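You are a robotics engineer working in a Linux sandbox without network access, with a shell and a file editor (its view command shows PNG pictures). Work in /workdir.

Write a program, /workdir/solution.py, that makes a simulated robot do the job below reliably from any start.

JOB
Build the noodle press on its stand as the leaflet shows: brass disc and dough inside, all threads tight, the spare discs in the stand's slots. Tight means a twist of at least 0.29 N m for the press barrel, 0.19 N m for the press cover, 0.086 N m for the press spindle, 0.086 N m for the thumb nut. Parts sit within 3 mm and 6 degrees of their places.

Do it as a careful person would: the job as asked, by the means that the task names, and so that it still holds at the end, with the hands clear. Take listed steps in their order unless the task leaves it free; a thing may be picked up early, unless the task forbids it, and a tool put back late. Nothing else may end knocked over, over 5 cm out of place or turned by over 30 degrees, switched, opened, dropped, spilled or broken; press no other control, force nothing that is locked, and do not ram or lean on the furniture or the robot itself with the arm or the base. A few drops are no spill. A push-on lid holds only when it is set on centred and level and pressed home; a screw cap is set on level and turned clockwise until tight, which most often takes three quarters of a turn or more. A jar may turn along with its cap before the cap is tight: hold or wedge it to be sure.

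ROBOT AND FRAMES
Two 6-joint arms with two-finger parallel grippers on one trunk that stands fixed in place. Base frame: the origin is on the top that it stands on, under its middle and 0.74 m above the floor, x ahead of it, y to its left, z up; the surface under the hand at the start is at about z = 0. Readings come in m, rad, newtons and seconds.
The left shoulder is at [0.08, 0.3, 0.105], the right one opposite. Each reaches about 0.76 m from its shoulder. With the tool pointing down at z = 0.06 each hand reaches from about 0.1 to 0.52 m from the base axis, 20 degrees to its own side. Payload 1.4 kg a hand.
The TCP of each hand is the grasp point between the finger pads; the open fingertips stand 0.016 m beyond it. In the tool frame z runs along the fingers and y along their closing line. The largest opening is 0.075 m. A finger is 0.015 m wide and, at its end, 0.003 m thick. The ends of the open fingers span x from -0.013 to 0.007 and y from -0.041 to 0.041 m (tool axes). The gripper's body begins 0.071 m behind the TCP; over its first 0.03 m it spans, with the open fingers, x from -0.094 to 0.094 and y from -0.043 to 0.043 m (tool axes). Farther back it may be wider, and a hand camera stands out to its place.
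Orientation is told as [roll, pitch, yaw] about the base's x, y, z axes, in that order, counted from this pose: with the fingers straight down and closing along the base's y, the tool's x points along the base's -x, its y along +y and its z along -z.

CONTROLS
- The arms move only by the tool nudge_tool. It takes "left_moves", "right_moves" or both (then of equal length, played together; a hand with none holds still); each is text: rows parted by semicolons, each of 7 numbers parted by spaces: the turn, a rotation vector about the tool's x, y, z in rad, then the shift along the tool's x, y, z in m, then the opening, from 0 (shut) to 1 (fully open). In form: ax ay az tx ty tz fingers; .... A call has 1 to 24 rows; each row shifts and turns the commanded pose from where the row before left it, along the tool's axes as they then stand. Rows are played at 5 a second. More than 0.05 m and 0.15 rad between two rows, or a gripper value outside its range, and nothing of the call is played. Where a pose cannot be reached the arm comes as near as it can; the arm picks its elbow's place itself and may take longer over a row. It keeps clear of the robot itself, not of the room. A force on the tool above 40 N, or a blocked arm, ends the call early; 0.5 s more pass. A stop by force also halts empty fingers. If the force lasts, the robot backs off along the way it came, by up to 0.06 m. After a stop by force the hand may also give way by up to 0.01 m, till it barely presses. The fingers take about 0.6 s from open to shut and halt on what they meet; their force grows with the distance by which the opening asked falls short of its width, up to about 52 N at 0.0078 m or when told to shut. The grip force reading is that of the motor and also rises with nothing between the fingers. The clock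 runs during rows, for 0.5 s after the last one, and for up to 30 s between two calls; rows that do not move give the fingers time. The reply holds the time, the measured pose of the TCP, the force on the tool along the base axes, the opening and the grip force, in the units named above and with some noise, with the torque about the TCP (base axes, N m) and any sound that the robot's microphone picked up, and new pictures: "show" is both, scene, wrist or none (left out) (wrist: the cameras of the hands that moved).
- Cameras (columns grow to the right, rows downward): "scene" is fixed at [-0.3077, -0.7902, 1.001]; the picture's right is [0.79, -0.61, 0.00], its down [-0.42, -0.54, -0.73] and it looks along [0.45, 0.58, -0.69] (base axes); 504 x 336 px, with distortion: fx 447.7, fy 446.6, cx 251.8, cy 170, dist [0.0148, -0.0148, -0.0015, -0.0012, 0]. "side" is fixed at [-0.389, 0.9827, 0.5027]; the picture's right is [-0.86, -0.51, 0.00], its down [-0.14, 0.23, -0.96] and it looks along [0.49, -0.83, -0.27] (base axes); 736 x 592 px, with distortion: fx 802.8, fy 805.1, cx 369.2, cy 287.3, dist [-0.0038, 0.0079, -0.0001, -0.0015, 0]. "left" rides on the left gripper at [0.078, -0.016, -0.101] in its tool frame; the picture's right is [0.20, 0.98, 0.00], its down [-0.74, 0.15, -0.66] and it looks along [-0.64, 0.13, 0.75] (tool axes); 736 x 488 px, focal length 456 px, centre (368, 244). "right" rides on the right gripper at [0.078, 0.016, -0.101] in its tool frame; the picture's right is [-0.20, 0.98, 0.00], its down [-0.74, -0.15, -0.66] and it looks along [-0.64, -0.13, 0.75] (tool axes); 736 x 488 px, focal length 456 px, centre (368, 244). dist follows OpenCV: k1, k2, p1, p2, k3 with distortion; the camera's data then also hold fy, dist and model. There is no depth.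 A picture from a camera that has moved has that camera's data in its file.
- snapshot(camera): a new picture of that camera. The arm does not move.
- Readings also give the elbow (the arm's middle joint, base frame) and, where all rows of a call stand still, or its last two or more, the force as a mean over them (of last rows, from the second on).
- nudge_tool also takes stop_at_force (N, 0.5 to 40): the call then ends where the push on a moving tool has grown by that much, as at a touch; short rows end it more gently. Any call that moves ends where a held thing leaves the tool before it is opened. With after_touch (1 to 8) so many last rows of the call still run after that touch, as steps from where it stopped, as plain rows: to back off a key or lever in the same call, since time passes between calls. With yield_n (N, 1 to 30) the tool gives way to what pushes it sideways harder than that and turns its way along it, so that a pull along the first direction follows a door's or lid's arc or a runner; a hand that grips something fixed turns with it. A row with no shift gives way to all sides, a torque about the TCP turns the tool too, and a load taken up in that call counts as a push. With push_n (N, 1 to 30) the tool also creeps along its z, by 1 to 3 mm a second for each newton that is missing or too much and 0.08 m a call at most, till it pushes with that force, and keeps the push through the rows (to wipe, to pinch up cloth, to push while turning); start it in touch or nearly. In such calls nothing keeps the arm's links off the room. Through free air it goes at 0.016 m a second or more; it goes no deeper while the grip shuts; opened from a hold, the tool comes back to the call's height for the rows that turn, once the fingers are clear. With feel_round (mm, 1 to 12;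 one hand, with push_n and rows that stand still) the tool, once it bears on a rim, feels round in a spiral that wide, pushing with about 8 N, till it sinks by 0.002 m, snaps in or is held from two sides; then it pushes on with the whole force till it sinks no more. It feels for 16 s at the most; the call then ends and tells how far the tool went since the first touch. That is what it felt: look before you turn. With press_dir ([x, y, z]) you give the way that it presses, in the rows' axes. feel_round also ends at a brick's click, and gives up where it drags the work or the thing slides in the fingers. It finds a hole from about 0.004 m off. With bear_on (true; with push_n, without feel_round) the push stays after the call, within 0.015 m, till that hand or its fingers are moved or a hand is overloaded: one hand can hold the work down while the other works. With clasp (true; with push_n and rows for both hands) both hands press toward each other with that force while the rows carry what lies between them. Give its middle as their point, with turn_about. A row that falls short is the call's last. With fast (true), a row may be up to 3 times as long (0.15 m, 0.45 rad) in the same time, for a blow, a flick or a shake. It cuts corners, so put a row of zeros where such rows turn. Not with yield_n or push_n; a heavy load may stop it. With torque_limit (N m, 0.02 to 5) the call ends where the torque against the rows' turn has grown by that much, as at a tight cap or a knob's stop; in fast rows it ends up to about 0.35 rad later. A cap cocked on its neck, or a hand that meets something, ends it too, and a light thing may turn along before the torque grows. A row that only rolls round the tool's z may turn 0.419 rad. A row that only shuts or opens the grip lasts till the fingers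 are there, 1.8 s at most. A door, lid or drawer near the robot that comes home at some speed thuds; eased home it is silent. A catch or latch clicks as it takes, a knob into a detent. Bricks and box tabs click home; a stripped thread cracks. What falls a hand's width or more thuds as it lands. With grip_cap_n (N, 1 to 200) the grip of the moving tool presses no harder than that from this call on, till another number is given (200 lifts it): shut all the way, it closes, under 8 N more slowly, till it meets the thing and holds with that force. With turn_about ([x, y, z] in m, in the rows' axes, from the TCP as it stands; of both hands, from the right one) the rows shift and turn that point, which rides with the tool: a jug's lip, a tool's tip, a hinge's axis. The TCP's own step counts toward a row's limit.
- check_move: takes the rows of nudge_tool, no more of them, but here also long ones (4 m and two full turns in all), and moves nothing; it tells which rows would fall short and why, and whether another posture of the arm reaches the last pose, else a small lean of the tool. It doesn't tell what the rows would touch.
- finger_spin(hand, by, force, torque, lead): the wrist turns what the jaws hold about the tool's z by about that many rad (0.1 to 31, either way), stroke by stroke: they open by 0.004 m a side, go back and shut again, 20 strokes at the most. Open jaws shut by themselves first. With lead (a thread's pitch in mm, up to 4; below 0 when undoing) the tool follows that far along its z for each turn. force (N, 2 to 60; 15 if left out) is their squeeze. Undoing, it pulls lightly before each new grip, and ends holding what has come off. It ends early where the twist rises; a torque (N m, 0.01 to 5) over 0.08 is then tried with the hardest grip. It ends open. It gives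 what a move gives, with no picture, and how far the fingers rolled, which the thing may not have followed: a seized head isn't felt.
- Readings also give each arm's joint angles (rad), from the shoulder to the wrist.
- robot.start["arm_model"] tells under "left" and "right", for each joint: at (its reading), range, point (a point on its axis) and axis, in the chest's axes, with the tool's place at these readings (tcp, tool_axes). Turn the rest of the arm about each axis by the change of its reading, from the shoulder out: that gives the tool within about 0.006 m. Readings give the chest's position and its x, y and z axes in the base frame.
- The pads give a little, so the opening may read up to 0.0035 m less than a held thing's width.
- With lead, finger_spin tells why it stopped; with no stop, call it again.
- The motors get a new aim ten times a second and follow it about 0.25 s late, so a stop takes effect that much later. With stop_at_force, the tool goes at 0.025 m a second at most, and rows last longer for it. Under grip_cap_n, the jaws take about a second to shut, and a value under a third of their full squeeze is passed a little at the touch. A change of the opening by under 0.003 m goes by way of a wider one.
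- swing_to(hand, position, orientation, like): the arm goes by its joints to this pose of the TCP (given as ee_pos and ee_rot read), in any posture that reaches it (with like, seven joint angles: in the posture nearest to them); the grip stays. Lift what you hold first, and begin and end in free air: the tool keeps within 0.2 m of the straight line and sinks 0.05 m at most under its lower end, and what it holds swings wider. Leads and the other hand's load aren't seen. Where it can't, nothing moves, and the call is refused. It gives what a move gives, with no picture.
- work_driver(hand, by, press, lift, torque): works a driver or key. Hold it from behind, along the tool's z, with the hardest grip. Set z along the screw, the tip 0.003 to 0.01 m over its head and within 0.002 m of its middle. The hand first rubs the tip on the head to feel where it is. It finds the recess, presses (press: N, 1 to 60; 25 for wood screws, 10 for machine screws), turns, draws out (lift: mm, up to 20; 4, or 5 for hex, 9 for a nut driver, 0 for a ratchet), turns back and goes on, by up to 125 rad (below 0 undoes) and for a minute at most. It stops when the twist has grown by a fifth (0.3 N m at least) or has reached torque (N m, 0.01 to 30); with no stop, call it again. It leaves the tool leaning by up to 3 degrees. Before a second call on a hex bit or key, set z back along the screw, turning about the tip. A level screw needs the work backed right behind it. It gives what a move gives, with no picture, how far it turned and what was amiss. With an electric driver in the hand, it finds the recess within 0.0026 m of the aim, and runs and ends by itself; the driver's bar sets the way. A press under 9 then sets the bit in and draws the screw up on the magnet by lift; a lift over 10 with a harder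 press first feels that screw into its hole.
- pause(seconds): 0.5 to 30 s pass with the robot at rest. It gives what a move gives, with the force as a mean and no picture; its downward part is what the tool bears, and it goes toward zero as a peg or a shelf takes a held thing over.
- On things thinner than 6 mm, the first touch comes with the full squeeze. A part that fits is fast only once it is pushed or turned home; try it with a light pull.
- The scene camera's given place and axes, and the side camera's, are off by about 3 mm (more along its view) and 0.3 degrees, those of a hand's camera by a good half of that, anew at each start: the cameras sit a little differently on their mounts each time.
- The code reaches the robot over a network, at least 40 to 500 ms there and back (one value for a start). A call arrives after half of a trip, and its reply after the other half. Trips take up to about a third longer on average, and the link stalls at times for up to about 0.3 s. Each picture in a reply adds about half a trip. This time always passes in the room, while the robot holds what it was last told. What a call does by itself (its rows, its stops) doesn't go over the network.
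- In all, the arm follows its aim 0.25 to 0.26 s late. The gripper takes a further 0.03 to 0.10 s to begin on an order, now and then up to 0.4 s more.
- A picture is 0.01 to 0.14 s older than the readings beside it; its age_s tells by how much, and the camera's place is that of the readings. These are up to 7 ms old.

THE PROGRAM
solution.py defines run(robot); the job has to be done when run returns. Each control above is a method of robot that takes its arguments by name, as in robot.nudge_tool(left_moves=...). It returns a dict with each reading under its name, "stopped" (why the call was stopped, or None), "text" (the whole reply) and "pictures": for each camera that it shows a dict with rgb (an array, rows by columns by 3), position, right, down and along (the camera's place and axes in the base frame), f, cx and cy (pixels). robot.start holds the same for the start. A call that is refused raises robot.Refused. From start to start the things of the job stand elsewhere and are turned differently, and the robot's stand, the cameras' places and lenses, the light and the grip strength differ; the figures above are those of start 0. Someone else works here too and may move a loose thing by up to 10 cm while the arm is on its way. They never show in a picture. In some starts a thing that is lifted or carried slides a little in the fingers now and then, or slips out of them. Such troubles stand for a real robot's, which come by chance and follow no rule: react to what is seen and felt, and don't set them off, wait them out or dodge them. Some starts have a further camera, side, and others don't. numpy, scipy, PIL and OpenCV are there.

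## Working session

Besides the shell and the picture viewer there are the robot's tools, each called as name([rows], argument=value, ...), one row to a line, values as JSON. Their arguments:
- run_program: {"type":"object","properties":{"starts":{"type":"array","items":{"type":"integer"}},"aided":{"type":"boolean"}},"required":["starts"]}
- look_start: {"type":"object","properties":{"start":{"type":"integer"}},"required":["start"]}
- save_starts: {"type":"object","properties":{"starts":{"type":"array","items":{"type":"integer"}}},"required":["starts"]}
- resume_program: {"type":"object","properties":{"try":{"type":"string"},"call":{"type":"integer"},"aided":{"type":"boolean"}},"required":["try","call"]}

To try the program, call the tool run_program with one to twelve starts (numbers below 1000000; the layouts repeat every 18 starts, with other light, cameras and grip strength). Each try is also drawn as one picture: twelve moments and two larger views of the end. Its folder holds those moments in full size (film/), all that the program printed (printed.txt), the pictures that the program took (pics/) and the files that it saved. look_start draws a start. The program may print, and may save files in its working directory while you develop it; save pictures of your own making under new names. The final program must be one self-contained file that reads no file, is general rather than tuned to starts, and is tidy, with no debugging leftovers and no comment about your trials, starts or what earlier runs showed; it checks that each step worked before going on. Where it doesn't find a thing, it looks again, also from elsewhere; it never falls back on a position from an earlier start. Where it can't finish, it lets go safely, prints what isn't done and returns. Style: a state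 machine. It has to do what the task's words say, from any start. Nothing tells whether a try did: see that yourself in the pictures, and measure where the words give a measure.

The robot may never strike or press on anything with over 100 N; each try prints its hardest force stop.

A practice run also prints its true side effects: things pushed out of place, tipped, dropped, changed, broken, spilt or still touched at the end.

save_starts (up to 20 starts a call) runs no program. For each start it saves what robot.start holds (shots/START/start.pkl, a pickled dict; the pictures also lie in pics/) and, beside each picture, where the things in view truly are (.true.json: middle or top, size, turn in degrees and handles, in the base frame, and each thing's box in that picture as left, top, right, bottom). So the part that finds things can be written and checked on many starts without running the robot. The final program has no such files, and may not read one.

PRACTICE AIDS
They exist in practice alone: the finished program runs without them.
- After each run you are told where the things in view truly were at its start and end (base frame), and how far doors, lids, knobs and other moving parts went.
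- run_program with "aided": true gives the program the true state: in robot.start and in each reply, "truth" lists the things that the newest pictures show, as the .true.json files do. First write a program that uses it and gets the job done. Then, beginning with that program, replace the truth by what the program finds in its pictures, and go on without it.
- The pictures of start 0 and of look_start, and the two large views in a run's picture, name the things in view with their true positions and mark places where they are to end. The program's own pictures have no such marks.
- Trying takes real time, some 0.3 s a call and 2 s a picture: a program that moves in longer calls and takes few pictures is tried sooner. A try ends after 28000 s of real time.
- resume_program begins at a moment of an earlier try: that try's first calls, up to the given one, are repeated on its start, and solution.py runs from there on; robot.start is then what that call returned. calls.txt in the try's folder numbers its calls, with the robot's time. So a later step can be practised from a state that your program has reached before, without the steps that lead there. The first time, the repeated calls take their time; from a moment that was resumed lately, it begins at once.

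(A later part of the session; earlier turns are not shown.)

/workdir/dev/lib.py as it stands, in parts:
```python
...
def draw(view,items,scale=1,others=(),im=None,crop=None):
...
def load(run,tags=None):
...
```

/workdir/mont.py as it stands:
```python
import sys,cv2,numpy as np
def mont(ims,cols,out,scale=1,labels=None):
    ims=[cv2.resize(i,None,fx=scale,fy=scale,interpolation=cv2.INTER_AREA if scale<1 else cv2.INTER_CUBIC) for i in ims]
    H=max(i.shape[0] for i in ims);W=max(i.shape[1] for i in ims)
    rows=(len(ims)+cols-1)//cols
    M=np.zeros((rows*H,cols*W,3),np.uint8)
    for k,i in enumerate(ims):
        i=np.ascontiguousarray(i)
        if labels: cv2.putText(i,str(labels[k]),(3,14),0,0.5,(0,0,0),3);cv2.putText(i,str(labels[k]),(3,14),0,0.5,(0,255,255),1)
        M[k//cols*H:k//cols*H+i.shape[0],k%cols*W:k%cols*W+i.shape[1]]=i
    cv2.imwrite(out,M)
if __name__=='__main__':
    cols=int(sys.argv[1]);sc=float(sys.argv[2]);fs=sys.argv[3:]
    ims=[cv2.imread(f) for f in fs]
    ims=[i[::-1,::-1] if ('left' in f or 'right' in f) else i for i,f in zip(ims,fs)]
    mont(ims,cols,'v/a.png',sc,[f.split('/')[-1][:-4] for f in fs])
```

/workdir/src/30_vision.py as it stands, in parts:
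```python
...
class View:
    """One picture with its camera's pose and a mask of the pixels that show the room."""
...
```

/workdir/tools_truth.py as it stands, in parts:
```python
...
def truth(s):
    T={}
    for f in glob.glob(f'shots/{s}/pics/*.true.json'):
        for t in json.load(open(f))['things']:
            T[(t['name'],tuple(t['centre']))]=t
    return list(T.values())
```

```bash
cd /workdir && cat src/30_vision.py src/35_fingers.py src/40_kin.py
```

```text
# ---------------------------------------------------------------------------------------------
# Vision: shapes are fitted to the edges in pictures
# ---------------------------------------------------------------------------------------------

def camera_pose(picture):
    axes = np.c_[picture["right"], picture["down"], picture["along"]]
    return pose(picture["position"], Rotation.from_matrix(axes).as_matrix())


class View:
    """One picture with its camera's pose and a mask of the pixels that show the room."""

    def __init__(self, picture):
        self.focal = np.array([picture["f"], picture.get("fy", picture["f"])])
        self.centre = np.array([picture["cx"], picture["cy"]]) - 0.5
        self.rgb = np.ascontiguousarray(picture["rgb"], np.uint8)
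        if "dist" in picture:
            matrix = np.eye(3)
            matrix[[0, 1], [0, 1]], matrix[:2, 2] = self.focal, self.centre
            self.rgb = cv2.undistort(self.rgb, matrix, np.array(picture["dist"], float))
        lab = cv2.cvtColor(self.rgb.astype(np.float32) / 255, cv2.COLOR_RGB2Lab)
        self.lab = cv2.GaussianBlur(lab, (0, 0), 0.6)
        self.camera = camera_pose(picture)
        self.free = np.zeros(self.rgb.shape[:2], np.uint8)
        self.free[3:-3, 3:-3] = 1
        self.edge_maps = {}

    @property
    def eye(self):
        return self.camera[:3, 3]

    def project(self, points):
        local = (points - self.eye) @ self.camera[:3, :3]
        return local[..., :2] / np.maximum(local[..., 2:], 1e-4) * self.focal + self.centre

    def rays(self, pixels):
        flat = (pixels - self.centre) / self.focal
        return np.concatenate([flat, np.ones_like(flat[..., :1])], -1) @ self.camera[:3, :3].T

    def index(self, pixels):
        rows, columns = self.free.shape
        return (np.clip(pixels[..., 1] + 0.5, 0, rows - 1).astype(int),
                np.clip(pixels[..., 0] + 0.5, 0, columns - 1).astype(int))

    def sees(self, points, others=()):
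        seen = self.free[self.index(self.project(points))] > 0
        for shape, place in others:
            back = inv(place)
            seen[seen] = ~shape.hides(apply(back, points[seen]), apply(back, self.eye))
        return seen

    def contour(self, shape, place):
        """The shape's edge points that face the camera, with their normals in the picture."""
        points, tangents = shape.contour(apply(inv(place), self.eye))
        points, tangents = apply(place, points), tangents @ place[:3, :3].T
        along = unit(self.project(points + 1e-4 * tangents) - self.project(points))
        return points, np.c_[-along[:, 1], along[:, 0]]

    def edges_near(self, pixels, normals, reach):
        """Offsets along each normal at which the picture has an edge, and how clear each is."""
        steps = np.arange(-reach - 4, reach + 5)
        tangents = np.c_[normals[:, 1], -normals[:, 0]]
        profile = 0
        for side in (-2, -1, 0, 1, 2):
            grid = (pixels + side * tangents)[:, None] + steps[:, None] * normals[:, None]
            profile += cv2.remap(self.lab, grid.astype(np.float32), None, cv2.INTER_LINEAR,
                                 borderMode=cv2.BORDER_REPLICATE) / 5
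        slope = np.linalg.norm(profile[:, 2:] - profile[:, :-2], axis=2) / 2
        before, middle, after = slope[:, 2:-4], slope[:, 3:-3], slope[:, 4:-2]
        rise = np.maximum(middle - np.minimum(slope[:, :-6], slope[:, 6:]), 0)
        peak = (middle >= before) & (middle > after)
        fine = (after - before) / np.maximum(2 * (2 * middle - before - after), 1e-6)
        offsets = steps[4:-4] + np.clip(fine, -0.5, 0.5)
        free = self.free[self.index(pixels[:, None] + offsets[..., None] * normals[:, None])]
        return offsets, peak * free * clearness(rise)

    def edge_map(self, slack):
        """For eight directions: how clear an edge lies within slack pixels of each pixel."""
        if slack not in self.edge_maps:
            dx, dy = (cv2.Sobel(self.lab, -1, *order, scale=1 / 8) for order in ((1, 0), (0, 1)))
            xx, xy, yy = (cv2.GaussianBlur(cv2.transform(a * b, np.ones((1, 3))), (0, 0), 0.7)
                          for a, b in ((dx, dx), (dx, dy), (dy, dy)))
            strength = np.sqrt(np.hypot(xx - yy, 2 * xy))
            clear = clearness(np.maximum(strength - 0.8 * cv2.blur(strength, (9, 9)), 0) * 1.5)
            angle = np.arctan2(2 * xy, xx - yy)
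            disc = cv2.getStructuringElement(cv2.MORPH_ELLIPSE, (2 * slack + 1,) * 2)
            maps = []
            for k in range(8):
                match = np.clip(2 * np.cos(angle - np.float32(k * np.pi / 4)) - 0.8, 0, 1)
                grown = cv2.dilate((255 * clear * match).astype(np.uint8), disc)
                maps.append(cv2.GaussianBlur(grown, (0, 0), 0.5 * slack))
            self.edge_maps[slack] = np.array(maps)
        return self.edge_maps[slack]


def clearness(rise):
    return rise ** 2 / (rise ** 2 + 1.5 * rise + 1.5)


def direction_bin(normals):
    return np.round(np.arctan2(normals[:, 1], normals[:, 0]) * 8 / np.pi).astype(int) % 8


def rate_moves(views, shape, place, moves, slack):
    """For each small move of a shape: the share of its edges that the pictures bear out."""
    hits, counts, whole = np.zeros(len(moves)), np.zeros(len(moves)), 0
    for view in views:
        points, normals = view.contour(shape, place)
        stride = max(1, len(points) // 200)
        points, bins = points[::stride], direction_bin(normals[::stride])
        whole = max(whole, len(points))
        for first in range(0, len(moves), 2000):
            some = slice(first, first + 2000)
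            moved = points @ moves[some, :3, :3].transpose(0, 2, 1) + moves[some, None, :3, 3]
            rows, columns = view.index(view.project(moved))
            free = view.free[rows, columns]
            hits[some] += (view.edge_map(slack)[bins, rows, columns] * free).sum(1) / 255
            counts[some] += free.sum(1)
    return hits / (counts + 0.25 * whole)


class Fit:
    """Fits a shape's pose to pictures, starting from a guess with a known covariance.

    place is the result, information what the pictures tell of it (for twists about the pivot),
    score the share of its edges that were found, and count how many were looked for.
    """

    def __init__(self, views, shape, guess, covariance, reaches=(6, 3), others=(), pivot=None,
                 start=None):
        self.pivot = guess[:3, 3] if pivot is None else pivot
        self.place = guess if start is None else start
        self.information, self.score, self.count = np.zeros((6, 6)), 0.0, 0
        prior = np.linalg.inv(covariance)
        for reach in reaches:
            found = [self.sample(view, shape, reach, others) for view in views]
            found = [sample for sample in found if sample]
            if not found:
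                self.score, self.count = 0.0, 0
                return
            slopes, offsets, weights = (np.vstack(column) for column in zip(*found))
            gone, step = twist_between(guess, self.place, self.pivot), np.zeros(6)
            for spread in np.geomspace(reach / 2, max(0.7, reach / 5), 8):
                misses = offsets - (slopes @ step)[:, None]
                likely = weights * np.exp(-0.5 * (misses / spread) ** 2)
                share = likely / (likely.sum(1, keepdims=True) + 0.25) / (1.5 * spread) ** 2
                self.information = (slopes.T * share.sum(1)) @ slopes
                pull = slopes.T @ (share * offsets).sum(1) - prior @ gone
                step = np.linalg.solve(self.information + prior, pull)
            self.place = twisted(self.place, step, self.pivot)
            self.score, self.count = likely.max(1).mean(), len(slopes)

    def sample(self, view, shape, reach, others):
        points, normals = view.contour(shape, self.place)
        seen = view.sees(points, others)
        if not seen.any():
            return None
        points, normals = points[seen], normals[seen]
        pixels = view.project(points)
        push = np.stack([((view.project(points + 1e-5 * axis) - pixels) * normals).sum(1) / 1e-5
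                         for axis in (X, Y, Z)], 1)
        slopes = np.c_[push, np.cross(points - self.pivot, push)]
        return (slopes, *view.edges_near(pixels, normals, reach))


def spread(shift_mm, turn_deg, axes=np.eye(3)):
    """The covariance of a twist with these deviations along and about the given axes."""
    both = np.kron(np.eye(2), axes[:3, :3])
    deviations = np.r_[np.ones(3) * shift_mm * MM, np.ones(3) * turn_deg * DEG]
    return both @ np.diag(deviations ** 2) @ both.T


# The outline of the finger nearer to the hand's camera and of the farther one, shut, in the tool
# frame: tip, knee and bulge of the back, then tip, corner and root of the pad.
FINGER_OUTLINES = MM * np.array([
    [[7.04, 2.23, 14.04], [7.62, 6.79, -13.49], [8.01, 24.1, -55.55],
     [4.13, -0.04, 16.37], [-10.25, -0.11, 13.91], [-39.06, 1.07, -25.82]],
    [[5.73, 3.15, 14.09], [6.44, 6.98, -11.67], [8.58, 22.58, -56.13],
     [3.99, 0.0, 15.84], [-7.51, 0.2, 15.85], [-40.52, 0.58, -27.14]]])
FINGER_PIECES = [MM * np.array(corners) for corners in (
    [[7, 0, 16], [7, 2.5, 16], [-8, 0, 16], [7.5, 7, -13], [7.5, 0, -13], [-30, 0, -13]],
    [[7.5, 7, -13], [7.5, 0, -13], [-30, 0, -13], [8.5, 24, -56], [8.5, 24, -64], [8.5, 1, -64],
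     [-60, 1, -55], [-20, 24, -66]])]


def finger_points(points, way, opening):
    return (points + [0, opening / 2, 0]) * [1, way, 1]


def finger_wires(hand, opening):
    lines = []
    for outline, way in zip(FINGER_OUTLINES, (-SIDE[hand], SIDE[hand])):
        corners = finger_points(outline, way, opening)
        lines += [(corners[i], corners[i + 1]) for i in (0, 1, 3, 4)]
    return Wires(lines)


def mask_fingers(view, tool, opening):
    covered = np.zeros_like(view.free)
    for way in (1, -1):
        for piece in FINGER_PIECES:
            pixels = view.project(apply(tool, finger_points(piece, way, opening)))
            cv2.fillConvexPoly(covered, cv2.convexHull(np.round(pixels).astype(np.int32)), 1)
    rail = view.project(apply(tool, [[0.007, -0.04, -0.06], [0.007, 0.04, -0.06]]))
    covered[int(rail[:, 1].min()):] = 1
    view.free[cv2.dilate(covered, np.ones((7, 7), np.uint8)) > 0] = 0


# ---------------------------------------------------------------------------------------------
# Kinematics of one arm
# ---------------------------------------------------------------------------------------------

FINGERS_DOWN = np.diag([-1.0, 1.0, -1.0])
UPPER_ARM, FOREARM, WRIST = np.array([0, 0, 0.264]), np.array([0.245, 0, 0.06]), 0.074
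WRIST_TO_TCP = np.array([0.044, 0, 0.1663])
JOINT_LOW = np.array([-2.5, -1.5359, 0.035 - np.pi / 2, -1.5359 - np.pi / 2, -1.5359, -2.0595])
JOINT_HIGH = np.array([2.5, 2.059, 3.054 - np.pi / 2, 1.5359 - np.pi / 2, 1.5359, 2.0595])


def shoulder(hand):
    return np.array([0.06, 0.3 * SIDE[hand], 0.105])


def chain(hand, angles):
    """The tool's pose, and a point on each joint's axis and its direction."""
    links = (0.02 * X, UPPER_ARM, FOREARM, -WRIST * Z, 0 * X, FINGERS_DOWN @ WRIST_TO_TCP)
    position, rotation, points, axes = shoulder(hand), np.eye(3), [], []
    for angle, axis, link in zip(angles, (Z, Y, Y, Y, X, Z), links):
        points.append(position)
        axes.append(rotation @ axis)
        rotation = rotation @ rot(angle * axis)
        position = position + rotation @ link
    return pose(position, rotation @ FINGERS_DOWN), np.array(points), np.array(axes)


def jacobian(hand, angles):
    tool, points, axes = chain(hand, angles)
    return np.c_[np.cross(axes, tool[:3, 3] - points), axes].T


def joints(hand, tool):
    """The joint angles for a tool pose and how far they stay from their ends (below 0: no way)."""
    wrist = apply(tool, -WRIST_TO_TCP) - shoulder(hand)
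    swivel = heading(wrist)
    r = rot(-swivel * Z) @ tool[:3, :3] @ FINGERS_DOWN
    pitch = np.arctan2(r[0, 2], r[2, 2])
    out = np.hypot(*wrist[:2]) - 0.02 + WRIST * np.sin(pitch)
    up = wrist[2] + WRIST * np.cos(pitch)
    upper, fore = np.linalg.norm(UPPER_ARM), np.linalg.norm(FOREARM)
    cosine = np.clip((out ** 2 + up ** 2 - upper ** 2 - fore ** 2) / (2 * upper * fore), -1, 1)
    bend = np.arccos(cosine)
    lift = np.arctan2(out, up) - np.arctan2(fore * np.sin(bend), upper + fore * cosine)
    elbow = bend - np.arctan2(FOREARM[0], FOREARM[2])
    angles = np.array([swivel, lift, elbow, pitch - lift - elbow,
                       np.arcsin(np.clip(-r[1, 2], -1, 1)), np.arctan2(r[1, 0], r[1, 1])])
    return angles, min((angles - JOINT_LOW).min(), (JOINT_HIGH - angles).min(), bend - 0.15)


def gravity_load(hand, angles):
    """Roughly the torque that the arm's own weight puts on each joint."""
    tool, points, axes = chain(hand, angles)
    centres = [*((points[1:4] + points[2:5]) / 2), points[4] + 0.08 * tool[:3, 2]]
    load = np.zeros(6)
    for last, (centre, newtons) in enumerate(zip(centres, (14, 10, 8, 8)), 2):
        load[:last] += (np.cross(centre - points[:last], -newtons * Z) * axes[:last]).sum(1)
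    return load


class Calibration:
    """Where the tool truly is for given motor readings, learnt from pictures of the board.

    The unknowns are each joint's offset, sag and play, and the errors of the foot and the hand.
    """

    PRIOR = np.r_[[0.05] * 6, [0.002] * 3, [0.015] * 3, [0.003] * 6,
                  [0.02] * 3, [0.03] * 3, [0.001] * 3, [0.005] * 3]

    def __init__(self, hand):
        self.hand, self.records = hand, []
        self.values, self.covariance = np.zeros(30), np.diag(self.PRIOR ** 2)

    def joint_error(self, angles, lean):
        offset, sag, play = self.values[:18].reshape(3, 6)
        return offset + sag * gravity_load(self.hand, angles) + play * lean

    def ends(self):
        foot, hand = self.values[18:].reshape(2, 6)
        return twisted(np.eye(4), foot, shoulder(self.hand)), pose(hand[:3], rot(hand[3:]))

    def tool(self, angles, lean=0):
        foot, hand = self.ends()
        return foot @ chain(self.hand, angles + self.joint_error(angles, lean))[0] @ hand

    def angles(self, tool):
        """The readings at which the tool is truly there, and their margin to the joints' ends."""
        foot, hand = self.ends()
        true, margin = joints(self.hand, inv(foot) @ tool @ inv(hand))
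        angles = true - self.joint_error(true - self.values[:6], 0)
        stretched = true[2] + np.arctan2(FOREARM[0], FOREARM[2]) - 0.15
        return angles, min((angles - JOINT_LOW).min(), (JOINT_HIGH - angles).min(), stretched)

    def slopes(self, angles, lean):
        tool, by_joint = self.tool(angles), jacobian(self.hand, angles + self.values[:6])
        by_foot = np.eye(6)
        by_foot[:3, 3:] = np.cross(np.eye(3), tool[:3, 3] - shoulder(self.hand)).T
        return np.c_[by_joint, by_joint * gravity_load(self.hand, angles), by_joint * lean,
                     by_foot, np.kron(np.eye(2), tool[:3, :3])]

    def doubt(self, angles, lean):
        slopes = self.slopes(angles, lean)
        return slopes @ self.covariance @ slopes.T + spread(0.5, 0.15)

    def learn(self, angles, lean, tool, information):
        noise = np.linalg.inv(information + np.eye(6)) + spread(0.3, 0.08)
        self.records.append((angles, lean, tool, np.linalg.inv(noise)))
        for _ in range(3 if len(self.records) < 6 else 1):
            total, pull = np.diag(self.PRIOR ** -2), -self.values / self.PRIOR ** 2
            for at, leaning, seen, weight in self.records:
                slopes, miss = self.slopes(at, leaning), twist_between(self.tool(at, leaning), seen)
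                weight = weight / (1 + (miss @ weight @ miss / 30) * (len(self.records) >= 6))
                total += slopes.T @ weight @ slopes
                pull += slopes.T @ weight @ miss
            self.covariance = np.linalg.inv(total)
            self.values = self.values + self.covariance @ pull
```

```bash
cd /workdir && cat src/50_arm.py dev/x2.py dev/lib.py dev/ba.py
```

```text
# ---------------------------------------------------------------------------------------------
# One arm: moving it exactly in spite of its soft joints, and looking through its camera
# ---------------------------------------------------------------------------------------------

STIFFNESS = np.array([80.0, 80, 80, 10, 10, 10])
FRICTION_LAG = np.array([7, 13.5, 12.5, 10.3, 6.3, 6.3]) * 1e-3
SHAKE = FRICTION_LAG * [1, 1, -1, 1, -1, 1]
FULL_OPENING = 0.075
ROWS_PER_CALL = 24


class Setback(Exception):
    """A step did not go as planned."""


def eased(count):
    """Fractions of a way, one for each row, that start and stop gently."""
    rows = np.arange(count) + 0.5
    speed = np.minimum(np.minimum(rows + 0.5, count - rows) / 2, 1)
    return np.cumsum(speed) / speed.sum()


class Arm:
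    def __init__(self, robot, hand):
        self.robot, self.hand, self.reply = robot, hand, robot.start
        self.calibration = Calibration(hand)
        self.command = self.reading
        self.aim = self.angles
        self.droop = np.zeros(6)
        self.opening, self.grip_cap = FULL_OPENING, 200
        self.lost_command = False
        self.stated_mount = inv(self.reading) @ camera_pose(robot.start["pictures"][hand])
        self.mount = self.stated_mount

    @property
    def reading(self):
        rotation = Rotation.from_euler("xyz", self.reply[self.hand + "_ee_rot"]).as_matrix()
        return pose(self.reply[self.hand + "_ee_pos"], rotation @ FINGERS_DOWN)

    @property
    def angles(self):
        return joints(self.hand, self.reading)[0]

    @property
    def lag(self):
        return joints(self.hand, self.command)[0] - self.angles - self.droop

    @property
    def lean(self):
        return np.clip(self.lag / 0.004, -1, 1)

    @property
    def tool(self):
        return self.calibration.tool(self.angles, self.lean)

    @property
    def width(self):
        return self.reply[self.hand + "_grip_width"]

    def margin(self, tool):
        return self.calibration.angles(tool)[1]

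    def solve(self, tool):
        angles, margin = self.calibration.angles(tool)
        if margin < 0:
            raise Setback("a pose is out of reach")
        return angles

    def send(self, commands, openings=None):
        """Plays joint commands, one a row."""
        rows, previous = [], joints(self.hand, self.command)[0]
        for angles, opening in zip(commands, openings or [self.opening] * len(commands)):
            angles = np.clip(angles + self.droop, JOINT_LOW + 0.004, JOINT_HIGH - 0.004)
            way = twist_between(self.command, chain(self.hand, angles)[0])
            pieces = int(max(np.linalg.norm(way[:3]) / 0.048, np.linalg.norm(way[3:]) / 0.147)) + 1
            for piece in range(1, pieces + 1):
                target = chain(self.hand, previous + (angles - previous) * piece / pieces)[0]
                step, self.command = inv(self.command) @ target, target
                numbers = (*rotvec(step), *step[:3, 3], np.clip(opening / FULL_OPENING, 0, 1))
                rows.append(" ".join("%.7f" % number for number in numbers))
            previous, self.opening = angles, opening
        for first in range(0, len(rows), ROWS_PER_CALL):
            moves = {self.hand + "_moves": ";".join(rows[first:first + ROWS_PER_CALL])}
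            self.reply = self.robot.nudge_tool(grip_cap_n=self.grip_cap, **moves)
            if self.reply["stopped"] or "out of reach" in self.reply["text"]:
                self.command, self.aim, self.lost_command = self.reading, self.angles, True
                raise Setback("the %s arm stopped: %s" % (self.hand, self.reply["stopped"]))

    def regain_command(self):
        """After a stop the commanded pose is only roughly known; this sets it anew."""
        self.command = self.reading
        self.reply = self.robot.swing_to(hand=self.hand, position=self.reply[self.hand + "_ee_pos"],
                                         orientation=self.reply[self.hand + "_ee_rot"])
        self.lost_command = False

    def against_friction(self, path):
        """Commands that lead each moving joint by what its friction holds it back."""
        steps = np.diff([self.aim] + list(path), axis=0)
        self.aim = path[-1]
        return [angles + FRICTION_LAG * np.clip(step / 3e-4, -1, 1)
                for angles, step in zip(path, steps)]

    def shaken(self, rows=8):
        """A dying tremble about the aim, which leaves no joint stuck beside it."""
        sizes = np.linspace(1.7, 0.7, rows) * (-1) ** np.arange(rows)
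        return [self.aim + SHAKE * size for size in sizes] + [self.aim]

    def straight(self, goal, step_mm=12.0, start=None):
        """Joint angles along a straight line of the tool."""
        start = self.calibration.tool(self.aim) if start is None else start
        way = twist_between(start, goal)
        count = max(np.linalg.norm(way[:3]) / (step_mm * MM), np.linalg.norm(way[3:]) / 0.1)
        return [self.solve(twisted(start, way * part, start[:3, 3]))
                for part in eased(int(count + 2))]

    def sweep(self, start, goal):
        """Joint angles along a straight line of the joints, at travelling speed."""
        tools = [chain(self.hand, start + (goal - start) * part)[0] for part in np.linspace(0, 1, 5)]
        ways = np.array([twist_between(a, b) for a, b in zip(tools, tools[1:])])
        count = 4 * max(np.linalg.norm(ways[:, :3], axis=1).max() / 0.04,
                        np.linalg.norm(ways[:, 3:], axis=1).max() / 0.135)
        return [start + (goal - start) * part for part in eased(int(count + 2.5))]

    def follow(self, path, shake=False):
        commands = self.against_friction(path)
        self.send(commands + (self.shaken() if shake else commands[-1:]))
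        if shake:
            self.droop = np.clip(self.droop + 0.5 * self.lag, -0.04, 0.04)

    def move(self, goal, step_mm=12.0, shake=False):
        self.follow(self.straight(goal, step_mm), shake)

    def settle(self, goal, within_mm=1.0, tries=3):
        for _ in range(tries):
            self.move(goal, shake=True)
            if np.linalg.norm(twist_between(goal, self.tool)[:3]) < within_mm * MM:
                return

    def effort(self, force, point, torque=(0, 0, 0)):
        """The lead of the command that makes the tool bear on a point with this force and torque."""
        moment = np.cross(point - self.tool[:3, 3], force) + torque
        return jacobian(self.hand, self.angles).T @ np.r_[force, moment] / STIFFNESS

    def set_fingers(self, opening, cap=None, rows=2):
        self.grip_cap = cap or self.grip_cap
        self.send([joints(self.hand, self.command)[0] - self.droop] * rows, [opening] * rows)

    def find_mount(self, pictures):
        """Finds where the camera sits from how the open fingers show in its pictures."""
        views = [View(picture) for picture in pictures]
        for view in views:
            view.camera = self.stated_mount
        wires, offsets = finger_wires(self.hand, self.width), np.arange(-7, 7.1, 0.5) * MM
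        moves = np.array([pose(self.stated_mount[:3, :3] @ [a, b, 0])
                          for a in offsets for b in offsets])
        best = moves[rate_moves(views, wires, np.eye(4), moves, 3).argmax()]
        fit = Fit(views, wires, np.eye(4), spread(2, 0.2), (6, 4, 2),
                  pivot=self.stated_mount[:3, 3], start=best)
        self.mount = inv(fit.place) @ self.stated_mount

    def picture(self):
        return self.robot.snapshot(camera=self.hand)["pictures"][self.hand]

    def look(self):
        view = View(self.picture())
        view.camera = self.tool @ self.mount
        mask_fingers(view, self.tool, self.width)
        return view


import pickle
np.set_printoptions(precision=2,suppress=True,linewidth=170)
U=np.array([MM]*3+[DEG]*3)
def tool_pose(position,yaw,pitch): return pose(position,rot(yaw*Z)@rot(-pitch*Y)@FINGERS_DOWN)
def polar(hand,r,a,z,pitch=0,yaw=0):
    a=a*DEG*SIDE[hand]; return tool_pose(shoulder(hand)*[1,1,0]+[r*np.cos(a),r*np.sin(a),z],a+yaw*DEG*SIDE[hand],pitch*DEG)
def calibrate(arm,view,board):
    doubt=arm.calibration.doubt(arm.angles,arm.lean); piv=arm.tool[:3,3]; starts=[board]; reaches=(5,3,2)
    if np.sqrt(np.trace(doubt[3:,3:]))>0.7*DEG:
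        tw=np.random.default_rng(0).multivariate_normal(np.zeros(6),doubt*0.6,6000); mv=np.array([twisted(np.eye(4),t,piv) for t in tw])
        starts=[mv[k]@board for k in np.argsort(-rate_moves([view],BOARD,board,mv,6))[:5]]; reaches=(14,8,4,2)
    f=max((Fit([view],BOARD,board,doubt*2,reaches,pivot=piv,start=s) for s in starts),key=lambda f:f.score)
    seen=board@inv(f.place)@arm.tool
    print('cal',arm.hand,'%.2f'%f.score,f.count,twist_between(arm.tool,seen)/U)
    if f.score>0.4 and f.count>100: arm.calibration.learn(arm.angles,arm.lean,seen,f.information)
    view.camera=arm.tool@arm.mount
def run(robot):
    T={t['name']:t for t in robot.start['truth']}
    board=pose(np.array(T['brass disc']['centre'])*[1,1,0]-[0.01,0.165,0]); log=[]
    for h in('left','right'):
        arm=Arm(robot,h)
        arm.move(shifted(arm.tool,[0,0,0.015])); arm.move(polar(h,0.3,0,0.18,15)); arm.regain_command()
        arm.find_mount([robot.start['pictures'][h],arm.picture()])
        def go(t,tag):
            arm.follow(arm.sweep(arm.aim,arm.solve(t))); v=arm.look(); calibrate(arm,v,board); log.append((tag,v.rgb,v.camera,v.free))
        arm.opening=0
        for a in [(0.22,-35,0.165,0,0),(0.2,-60,0.165,0,0),(0.33,-45,0.16,25,0),(0.33,-65,0.14,0,60),(0.35,-20,0.17,15,-60)]: go(polar(h,*a),'survey')
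        arm.opening=0.075
        for n in (['six-sided ring','dough roll','press barrel','piston','brass disc','copper disc'] if h=='left' else ['press spindle','press cover','cross handle','thumb nut']):
            c=np.array(T[n]['centre']);c[2]=T[n]['foot_top_z'][1]+(0.03 if n not in('piston','press cover') else 0.06); az=heading(c-shoulder(h))
            go(tool_pose(c*[1,1,0]+[0,0,0.17],az,0.3),n)
            for yaw,pit in((0,0),(-55,10),(55,10),(0,20)):
                t=tool_pose(c,az+yaw*DEG,pit*DEG)
                if arm.margin(t)>0.03 and not (n=='press cover' and yaw<0): go(t,n)
            go(tool_pose(c*[1,1,0]+[0,0,0.17],az,0.3),n)
        go(polar(h,0.2,10,0.18,15),'park')
    pickle.dump((T,log),open('log.pkl','wb'))
import glob,os,pickle,sys
sys.path.insert(0,'/workdir')
for _f in sorted(glob.glob('/workdir/src/[0-9]*.py')):
    exec(compile(open(_f).read(),_f,'exec'))
from mont import mont
np.set_printoptions(precision=2,suppress=True,linewidth=170)
def draw(view,items,scale=1,others=(),im=None,crop=None):
    if im is None: im=cv2.resize(view.rgb[:,:,::-1].copy(),None,fx=scale,fy=scale,interpolation=cv2.INTER_CUBIC)
    cols=[(0,255,0),(255,0,255),(255,255,0),(0,0,255),(255,0,0)]
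    for k,(sh,pl) in enumerate(items):
        p,n=view.contour(sh,pl); p=p[view.sees(p,others)]
        for u in (view.project(p)+0.5)*scale-0.5: cv2.circle(im,(int(round(u[0])),int(round(u[1]))),0 if scale<1.5 else 1,cols[k%5],-1)
    if crop is not None:
        c=((view.project(np.array(crop[0]))+0.5)*scale).astype(int); w,h=int(crop[1]*scale),int(crop[2]*scale)
        im=cv2.getRectSubPix(im,(w|1,h|1),(float(c[0]),float(c[1])))
    return np.ascontiguousarray(im[::-1,::-1])
import b as _b
def load(run,tags=None):
    log,_=pickle.load(open(f'/workdir/runs/{run}/log.pkl','rb')); mount={};out=[]
    for l in log:
        h=l['hand']
        if h not in SIDE: continue
        v=View(l['pic']); g=l['read'][h+'_grip_width']
        if h not in mount:
            Ms=[inv(pose(k['read'][h+'_ee_pos'],_b.rpy2R(k['read'][h+'_ee_rot'])))@camera_pose(k['pic']) for k in log if k['hand']==h]
            M=np.median(Ms,0);M[:3,:3]=Rotation.from_matrix(M[:3,:3]).as_matrix(); c=v.camera;v.camera=M; W=finger_wires(h,g)
            mv=np.array([pose(M[:3,:3]@[a*MM,c_*MM,0]) for a in np.arange(-6,6.1,.5) for c_ in np.arange(-6,6.1,.5)])
            f=Fit([v],W,np.eye(4),spread(2,0.2),(6,4,2),pivot=M[:3,3],start=mv[rate_moves([v],W,np.eye(4),mv,3).argmax()]); mount[h]=(M,inv(f.place)@M); v.camera=c
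        if tags and l['tag'] not in tags: continue
        v.read=v.camera@inv(mount[h][0]); v.mount=mount[h][1]; v.camera=v.read@v.mount; v.hand=h; v.l=l; mask_fingers(v,v.read,g); out.append(v)
    return out
from lib import *
def ba(vs,build,par,free_cams=True,reaches=(4,3,2,2),prior=2.0,others=(),fixed=()):
    par=dict(par);keys=[k for k in par if k not in fixed];p0=np.array([par[k] for k in keys],float);n=len(keys)
    for reach in reaches:
        sh,pl=build(par); alt=[build({**par,k:par[k]+1e-5}) for k in keys]
        H=np.eye(n)/prior**2;g=-(np.array([par[k] for k in keys])-p0)/prior**2;back=[];rs=[]
        for v in vs:
            p,nn=v.contour(sh,pl);s=v.sees(p,others)
            if s.sum()<5: continue
            u=v.project(p[s]);nn=nn[s];o,w=v.edges_near(u,nn,reach);w=w/(1+(o/(reach/3))**2)**2;k=w.argmax(1);r=o[np.arange(len(o)),k];w=w.max(1);rs+=list(r[w>0.02])
            J=np.zeros((len(u),n))
            for j,(a,b_) in enumerate(alt):
                q=apply(b_,a.contour(apply(inv(b_),v.eye))[0])
                if len(q)==len(p): J[:,j]=((v.project(q[s])-u)*nn).sum(1)/1e-5
            J[abs(J)>50]=0
            H+=(J.T*w)@J;g+=J.T@(w*r)
            if free_cams:
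                C=v.camera;K=np.zeros((len(u),6))
                for j in range(6):
                    v.camera=twisted(C,np.eye(6)[j]*1e-6,C[:3,3]);K[:,j]=((v.project(p[s])-u)*nn).sum(1)/1e-6
                v.camera=C;D=np.linalg.inv((K.T*w)@K+np.linalg.inv(spread(2,0.5)));Bm=(J.T*w)@K;gc=K.T@(w*r)
                H-=Bm@D@Bm.T;g-=Bm@D@gc;back.append((v,D,Bm,gc))
        x=np.linalg.solve(H,g)
        for k,d in zip(keys,x): par[k]+=d
        for v,D,Bm,gc in back: v.camera=twisted(v.camera,D@(gc-Bm.T@x),v.eye.copy())
    sd=np.sqrt(np.diag(np.linalg.inv(H)))
    print('res %.2f n %d'%(np.median(np.abs(rs)),len(rs)),' '.join('%s=%.2f'%(k,par[k])+('(%.1f)'%s if s>0.15 else '') for k,s in zip(keys,sd)))
    return par
```

View /workdir/start0/pics/000_side.png

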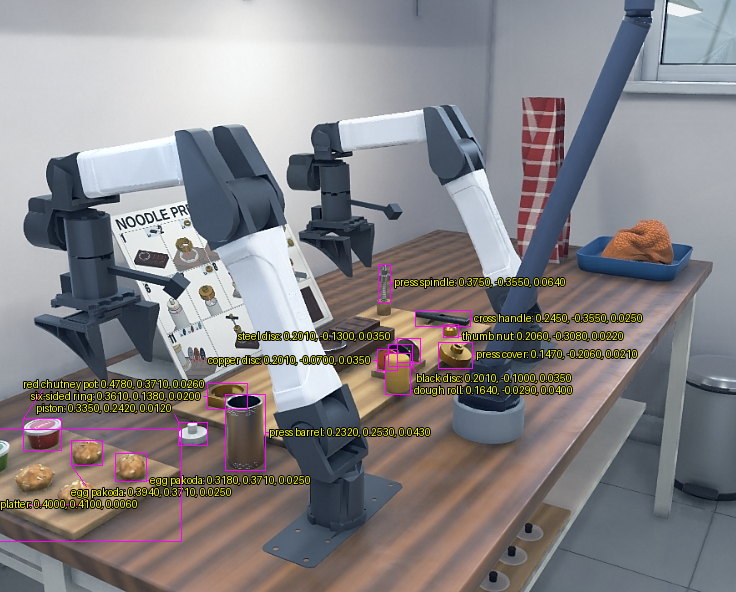

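```bash
cd /workdir && cat tools_truth.py mont.py && ls v runs/010_start13 && cat shots/13/*.true.json 2>/dev/null | head -5; ls shots/13 shots/13/pics; python3 -c "
import tools_truth,json
t=tools_truth.truth(13)
for k,v in t.items(): print(k,{a:b for a,b in v.items() if a!='name'})
"
```

```text
import json,glob,pickle
def truth(s):
    T={}
    for f in glob.glob(f'shots/{s}/pics/*.true.json'):
        for t in json.load(open(f))['things']:
            T[(t['name'],tuple(t['centre']))]=t
    return list(T.values())
import sys,cv2,numpy as np
def mont(ims,cols,out,scale=1,labels=None):
    ims=[cv2.resize(i,None,fx=scale,fy=scale,interpolation=cv2.INTER_AREA if scale<1 else cv2.INTER_CUBIC) for i in ims]
    H=max(i.shape[0] for i in ims);W=max(i.shape[1] for i in ims)
    rows=(len(ims)+cols-1)//cols
    M=np.zeros((rows*H,cols*W,3),np.uint8)
    for k,i in enumerate(ims):
        i=np.ascontiguousarray(i)
        if labels: cv2.putText(i,str(labels[k]),(3,14),0,0.5,(0,0,0),3);cv2.putText(i,str(labels[k]),(3,14),0,0.5,(0,255,255),1)
        M[k//cols*H:k//cols*H+i.shape[0],k%cols*W:k%cols*W+i.shape[1]]=i
    cv2.imwrite(out,M)
if __name__=='__main__':
    cols=int(sys.argv[1]);sc=float(sys.argv[2]);fs=sys.argv[3:]
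    ims=[cv2.imread(f) for f in fs]
    ims=[i[::-1,::-1] if ('left' in f or 'right' in f) else i for i,f in zip(ims,fs)]
    mont(ims,cols,'v/a.png',sc,[f.split('/')[-1][:-4] for f in fs])
runs/010_start13:
calls.txt
film
film.png
log.pkl
pics
printed.txt
solution.py

v:
a.png
b.png
shots/13:
pics
start.pkl

shots/13/pics:
000_left.json
000_left.png
000_left.true.json
000_right.json
000_right.png
000_right.true.json
000_scene.json
000_scene.png
000_scene.true.json
000_side.json
000_side.png
000_side.true.jsonTraceback (most recent call last):
  File "<string>", line 4, in <module>
    for k,v in t.items(): print(k,{a:b for a,b in v.items() if a!='name'})
               ^^^^^^^
AttributeError: 'list' object has no attribute 'items'
```

```bash
cd /workdir && python3 -c "
import tools_truth,json
for v in tools_truth.truth(13): print({a:b for a,b in v.items() if a not in('box',)})
"
cat > dev/p1.py <<'E'
from lib import *
T,log=pickle.load(open('/workdir/runs/010_start13/log.pkl','rb'))
def mk(l):
    v=View(dict(rgb=l[1],f=455.8,cx=368,cy=244,right=X,down=Y,along=Z,position=X)); v.camera=l[2].copy(); v.free=l[3]; return v
if __name__=='__main__':
    for n in sys.argv[1:]:
        c=np.array(T[n]['centre']); ims=[]
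        for l in log:
            if l[0]==n:
                v=mk(l); d=np.linalg.norm(v.eye-c); r=max(T[n]['size'])*0.75*456/d
                im=draw(v,[],200/r,crop=(c,2*r,2*r)); ims.append(im)
        mont(ims,3,'/workdir/v/%s.png'%n.replace(' ','_'))
E
cd dev && python3 p1.py "six-sided ring" "press cover" "press spindle" "thumb nut" piston "cross handle"
```

```text
{'name': 'six-sided ring', 'centre': [0.335, 0.144, 0.02], 'size': [0.056, 0.065, 0.016], 'yaw': -41.0, 'tilt': 0, 'foot_top_z': [0.012, 0.028]}
{'name': 'brass disc', 'centre': [0.35, 0.065, 0.021], 'size': [0.046, 0.046, 0.002], 'yaw': -90.0, 'tilt': 0, 'foot_top_z': [0.02, 0.022]}
{'name': 'steel disc', 'centre': [0.251, -0.13, 0.035], 'size': [0.046, 0.046, 0.002], 'yaw': 180.0, 'tilt': 90, 'foot_top_z': [0.011, 0.059]}
{'name': 'copper disc', 'centre': [0.251, -0.07, 0.035], 'size': [0.046, 0.046, 0.002], 'yaw': 180.0, 'tilt': 90, 'foot_top_z': [0.011, 0.059]}
{'name': 'black disc', 'centre': [0.251, -0.1, 0.035], 'size': [0.046, 0.046, 0.002], 'yaw': 180.0, 'tilt': 90, 'foot_top_z': [0.011, 0.059]}
{'name': 'dough roll', 'centre': [0.231, -0.03, 0.04], 'size': [0.038, 0.038, 0.056], 'yaw': 37.0, 'tilt': 0, 'foot_top_z': [0.012, 0.068]}
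{'name': 'piston', 'centre': [0.227, 0.151, 0.024], 'size': [0.039, 0.039, 0.024], 'yaw': -64.0, 'tilt': 0, 'foot_top_z': [0.012, 0.036]}
{'name': 'cross handle', 'centre': [0.295, -0.355, 0.025], 'size': [0.11, 0.02, 0.01], 'yaw': 0.0, 'tilt': 0, 'foot_top_z': [0.02, 0.03]}
{'name': 'press barrel', 'centre': [0.155, 0.08, 0.043], 'size': [0.047, 0.047, 0.085], 'yaw': -75.0, 'tilt': 0, 'foot_top_z': [0.0, 0.085]}
{'name': 'press cover', 'centre': [0.413, -0.298, 0.025], 'size': [0.056, 0.056, 0.026], 'yaw': 10.0, 'tilt': 0, 'foot_top_z': [0.012, 0.038]}
{'name': 'press spindle', 'centre': [0.425, -0.355, 0.064], 'size': [0.024, 0.024, 0.103], 'yaw': -90.0, 'tilt': 0, 'foot_top_z': [0.012, 0.115]}
{'name': 'thumb nut', 'centre': [0.433, -0.416, 0.01], 'size': [0.026, 0.026, 0.019], 'yaw': -61.0, 'tilt': 0, 'foot_top_z': [0.0, 0.019]}
{'name': 'egg pakoda', 'centre': [0.368, 0.371, 0.025], 'size': [0.042, 0.038, 0.026], 'yaw': 160.0, 'tilt': 0, 'foot_top_z': [0.012, 0.038]}
{'name': 'egg pakoda', 'centre': [0.444, 0.371, 0.025], 'size': [0.042, 0.038, 0.026], 'yaw': -60.0, 'tilt': 0, 'foot_top_z': [0.012, 0.038]}
{'name': 'platter', 'centre': [0.45, 0.41, 0.006], 'size': [0.165, 0.25, 0.012], 'yaw': -90.0, 'tilt': 0, 'foot_top_z': [0.0, 0.012]}
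{'name': 'red chutney pot', 'centre': [0.528, 0.371, 0.026], 'size': [0.046, 0.046, 0.027], 'yaw': -90.0, 'tilt': 0, 'foot_top_z': [0.012, 0.039]}
```

View /workdir/v/six-sided_ring.png

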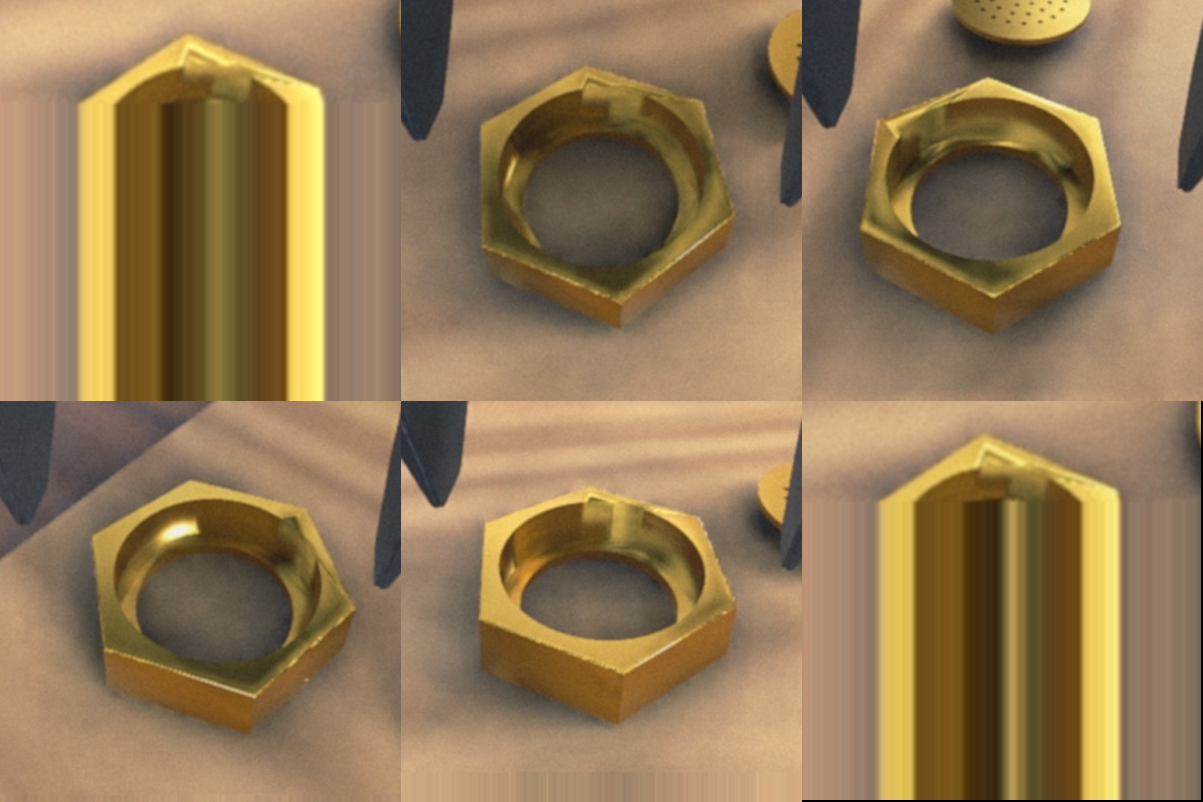

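View /workdir/v/press_spindle.png

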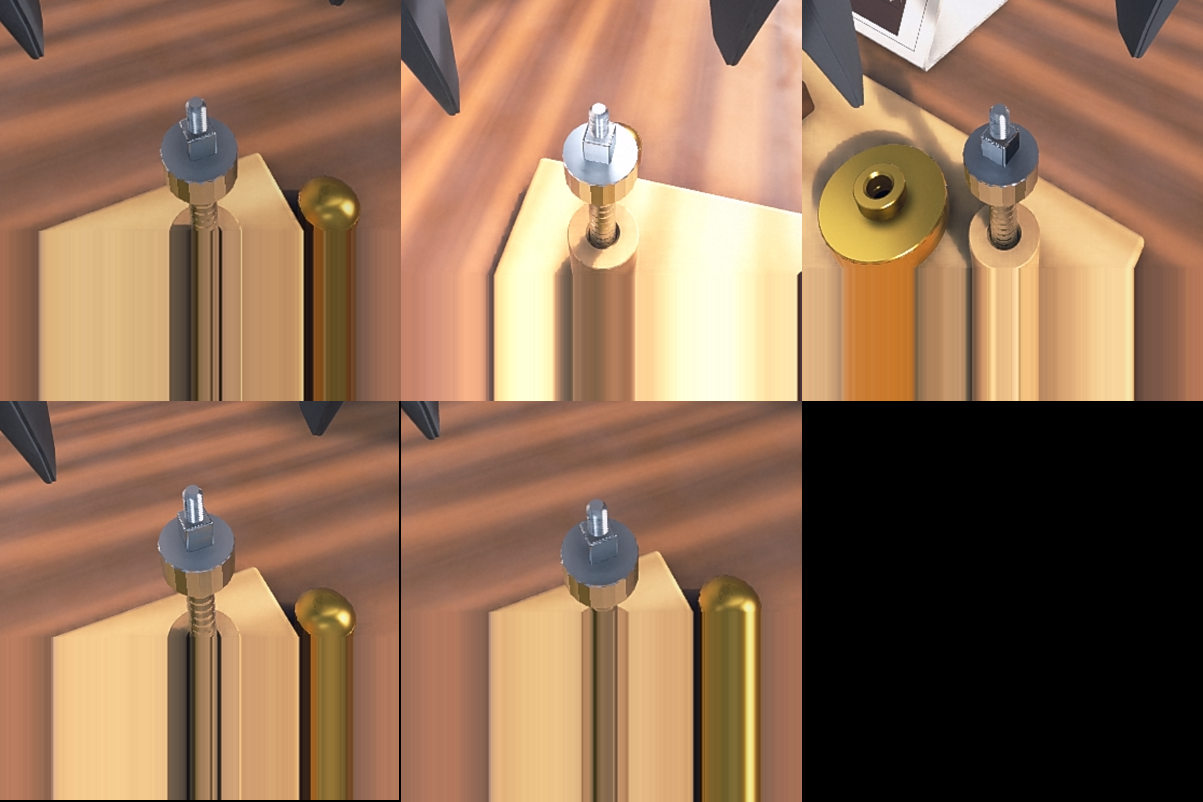

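```bash
cd /workdir && python3 - <<'E'
import cv2,numpy as np
from mont import mont
ims=[]
for n in ['press_cover','thumb_nut','piston','cross_handle']:
    im=cv2.imread(f'v/{n}.png'); h=im.shape[0]//2; w=im.shape[1]//3
    for k in (1,2,3,4): ims.append(im[k//3*h:k//3*h+h,k%3*w:k%3*w+w])
mont(ims,4,'v/a.png',0.8)
E
```

```text
(no output)
```

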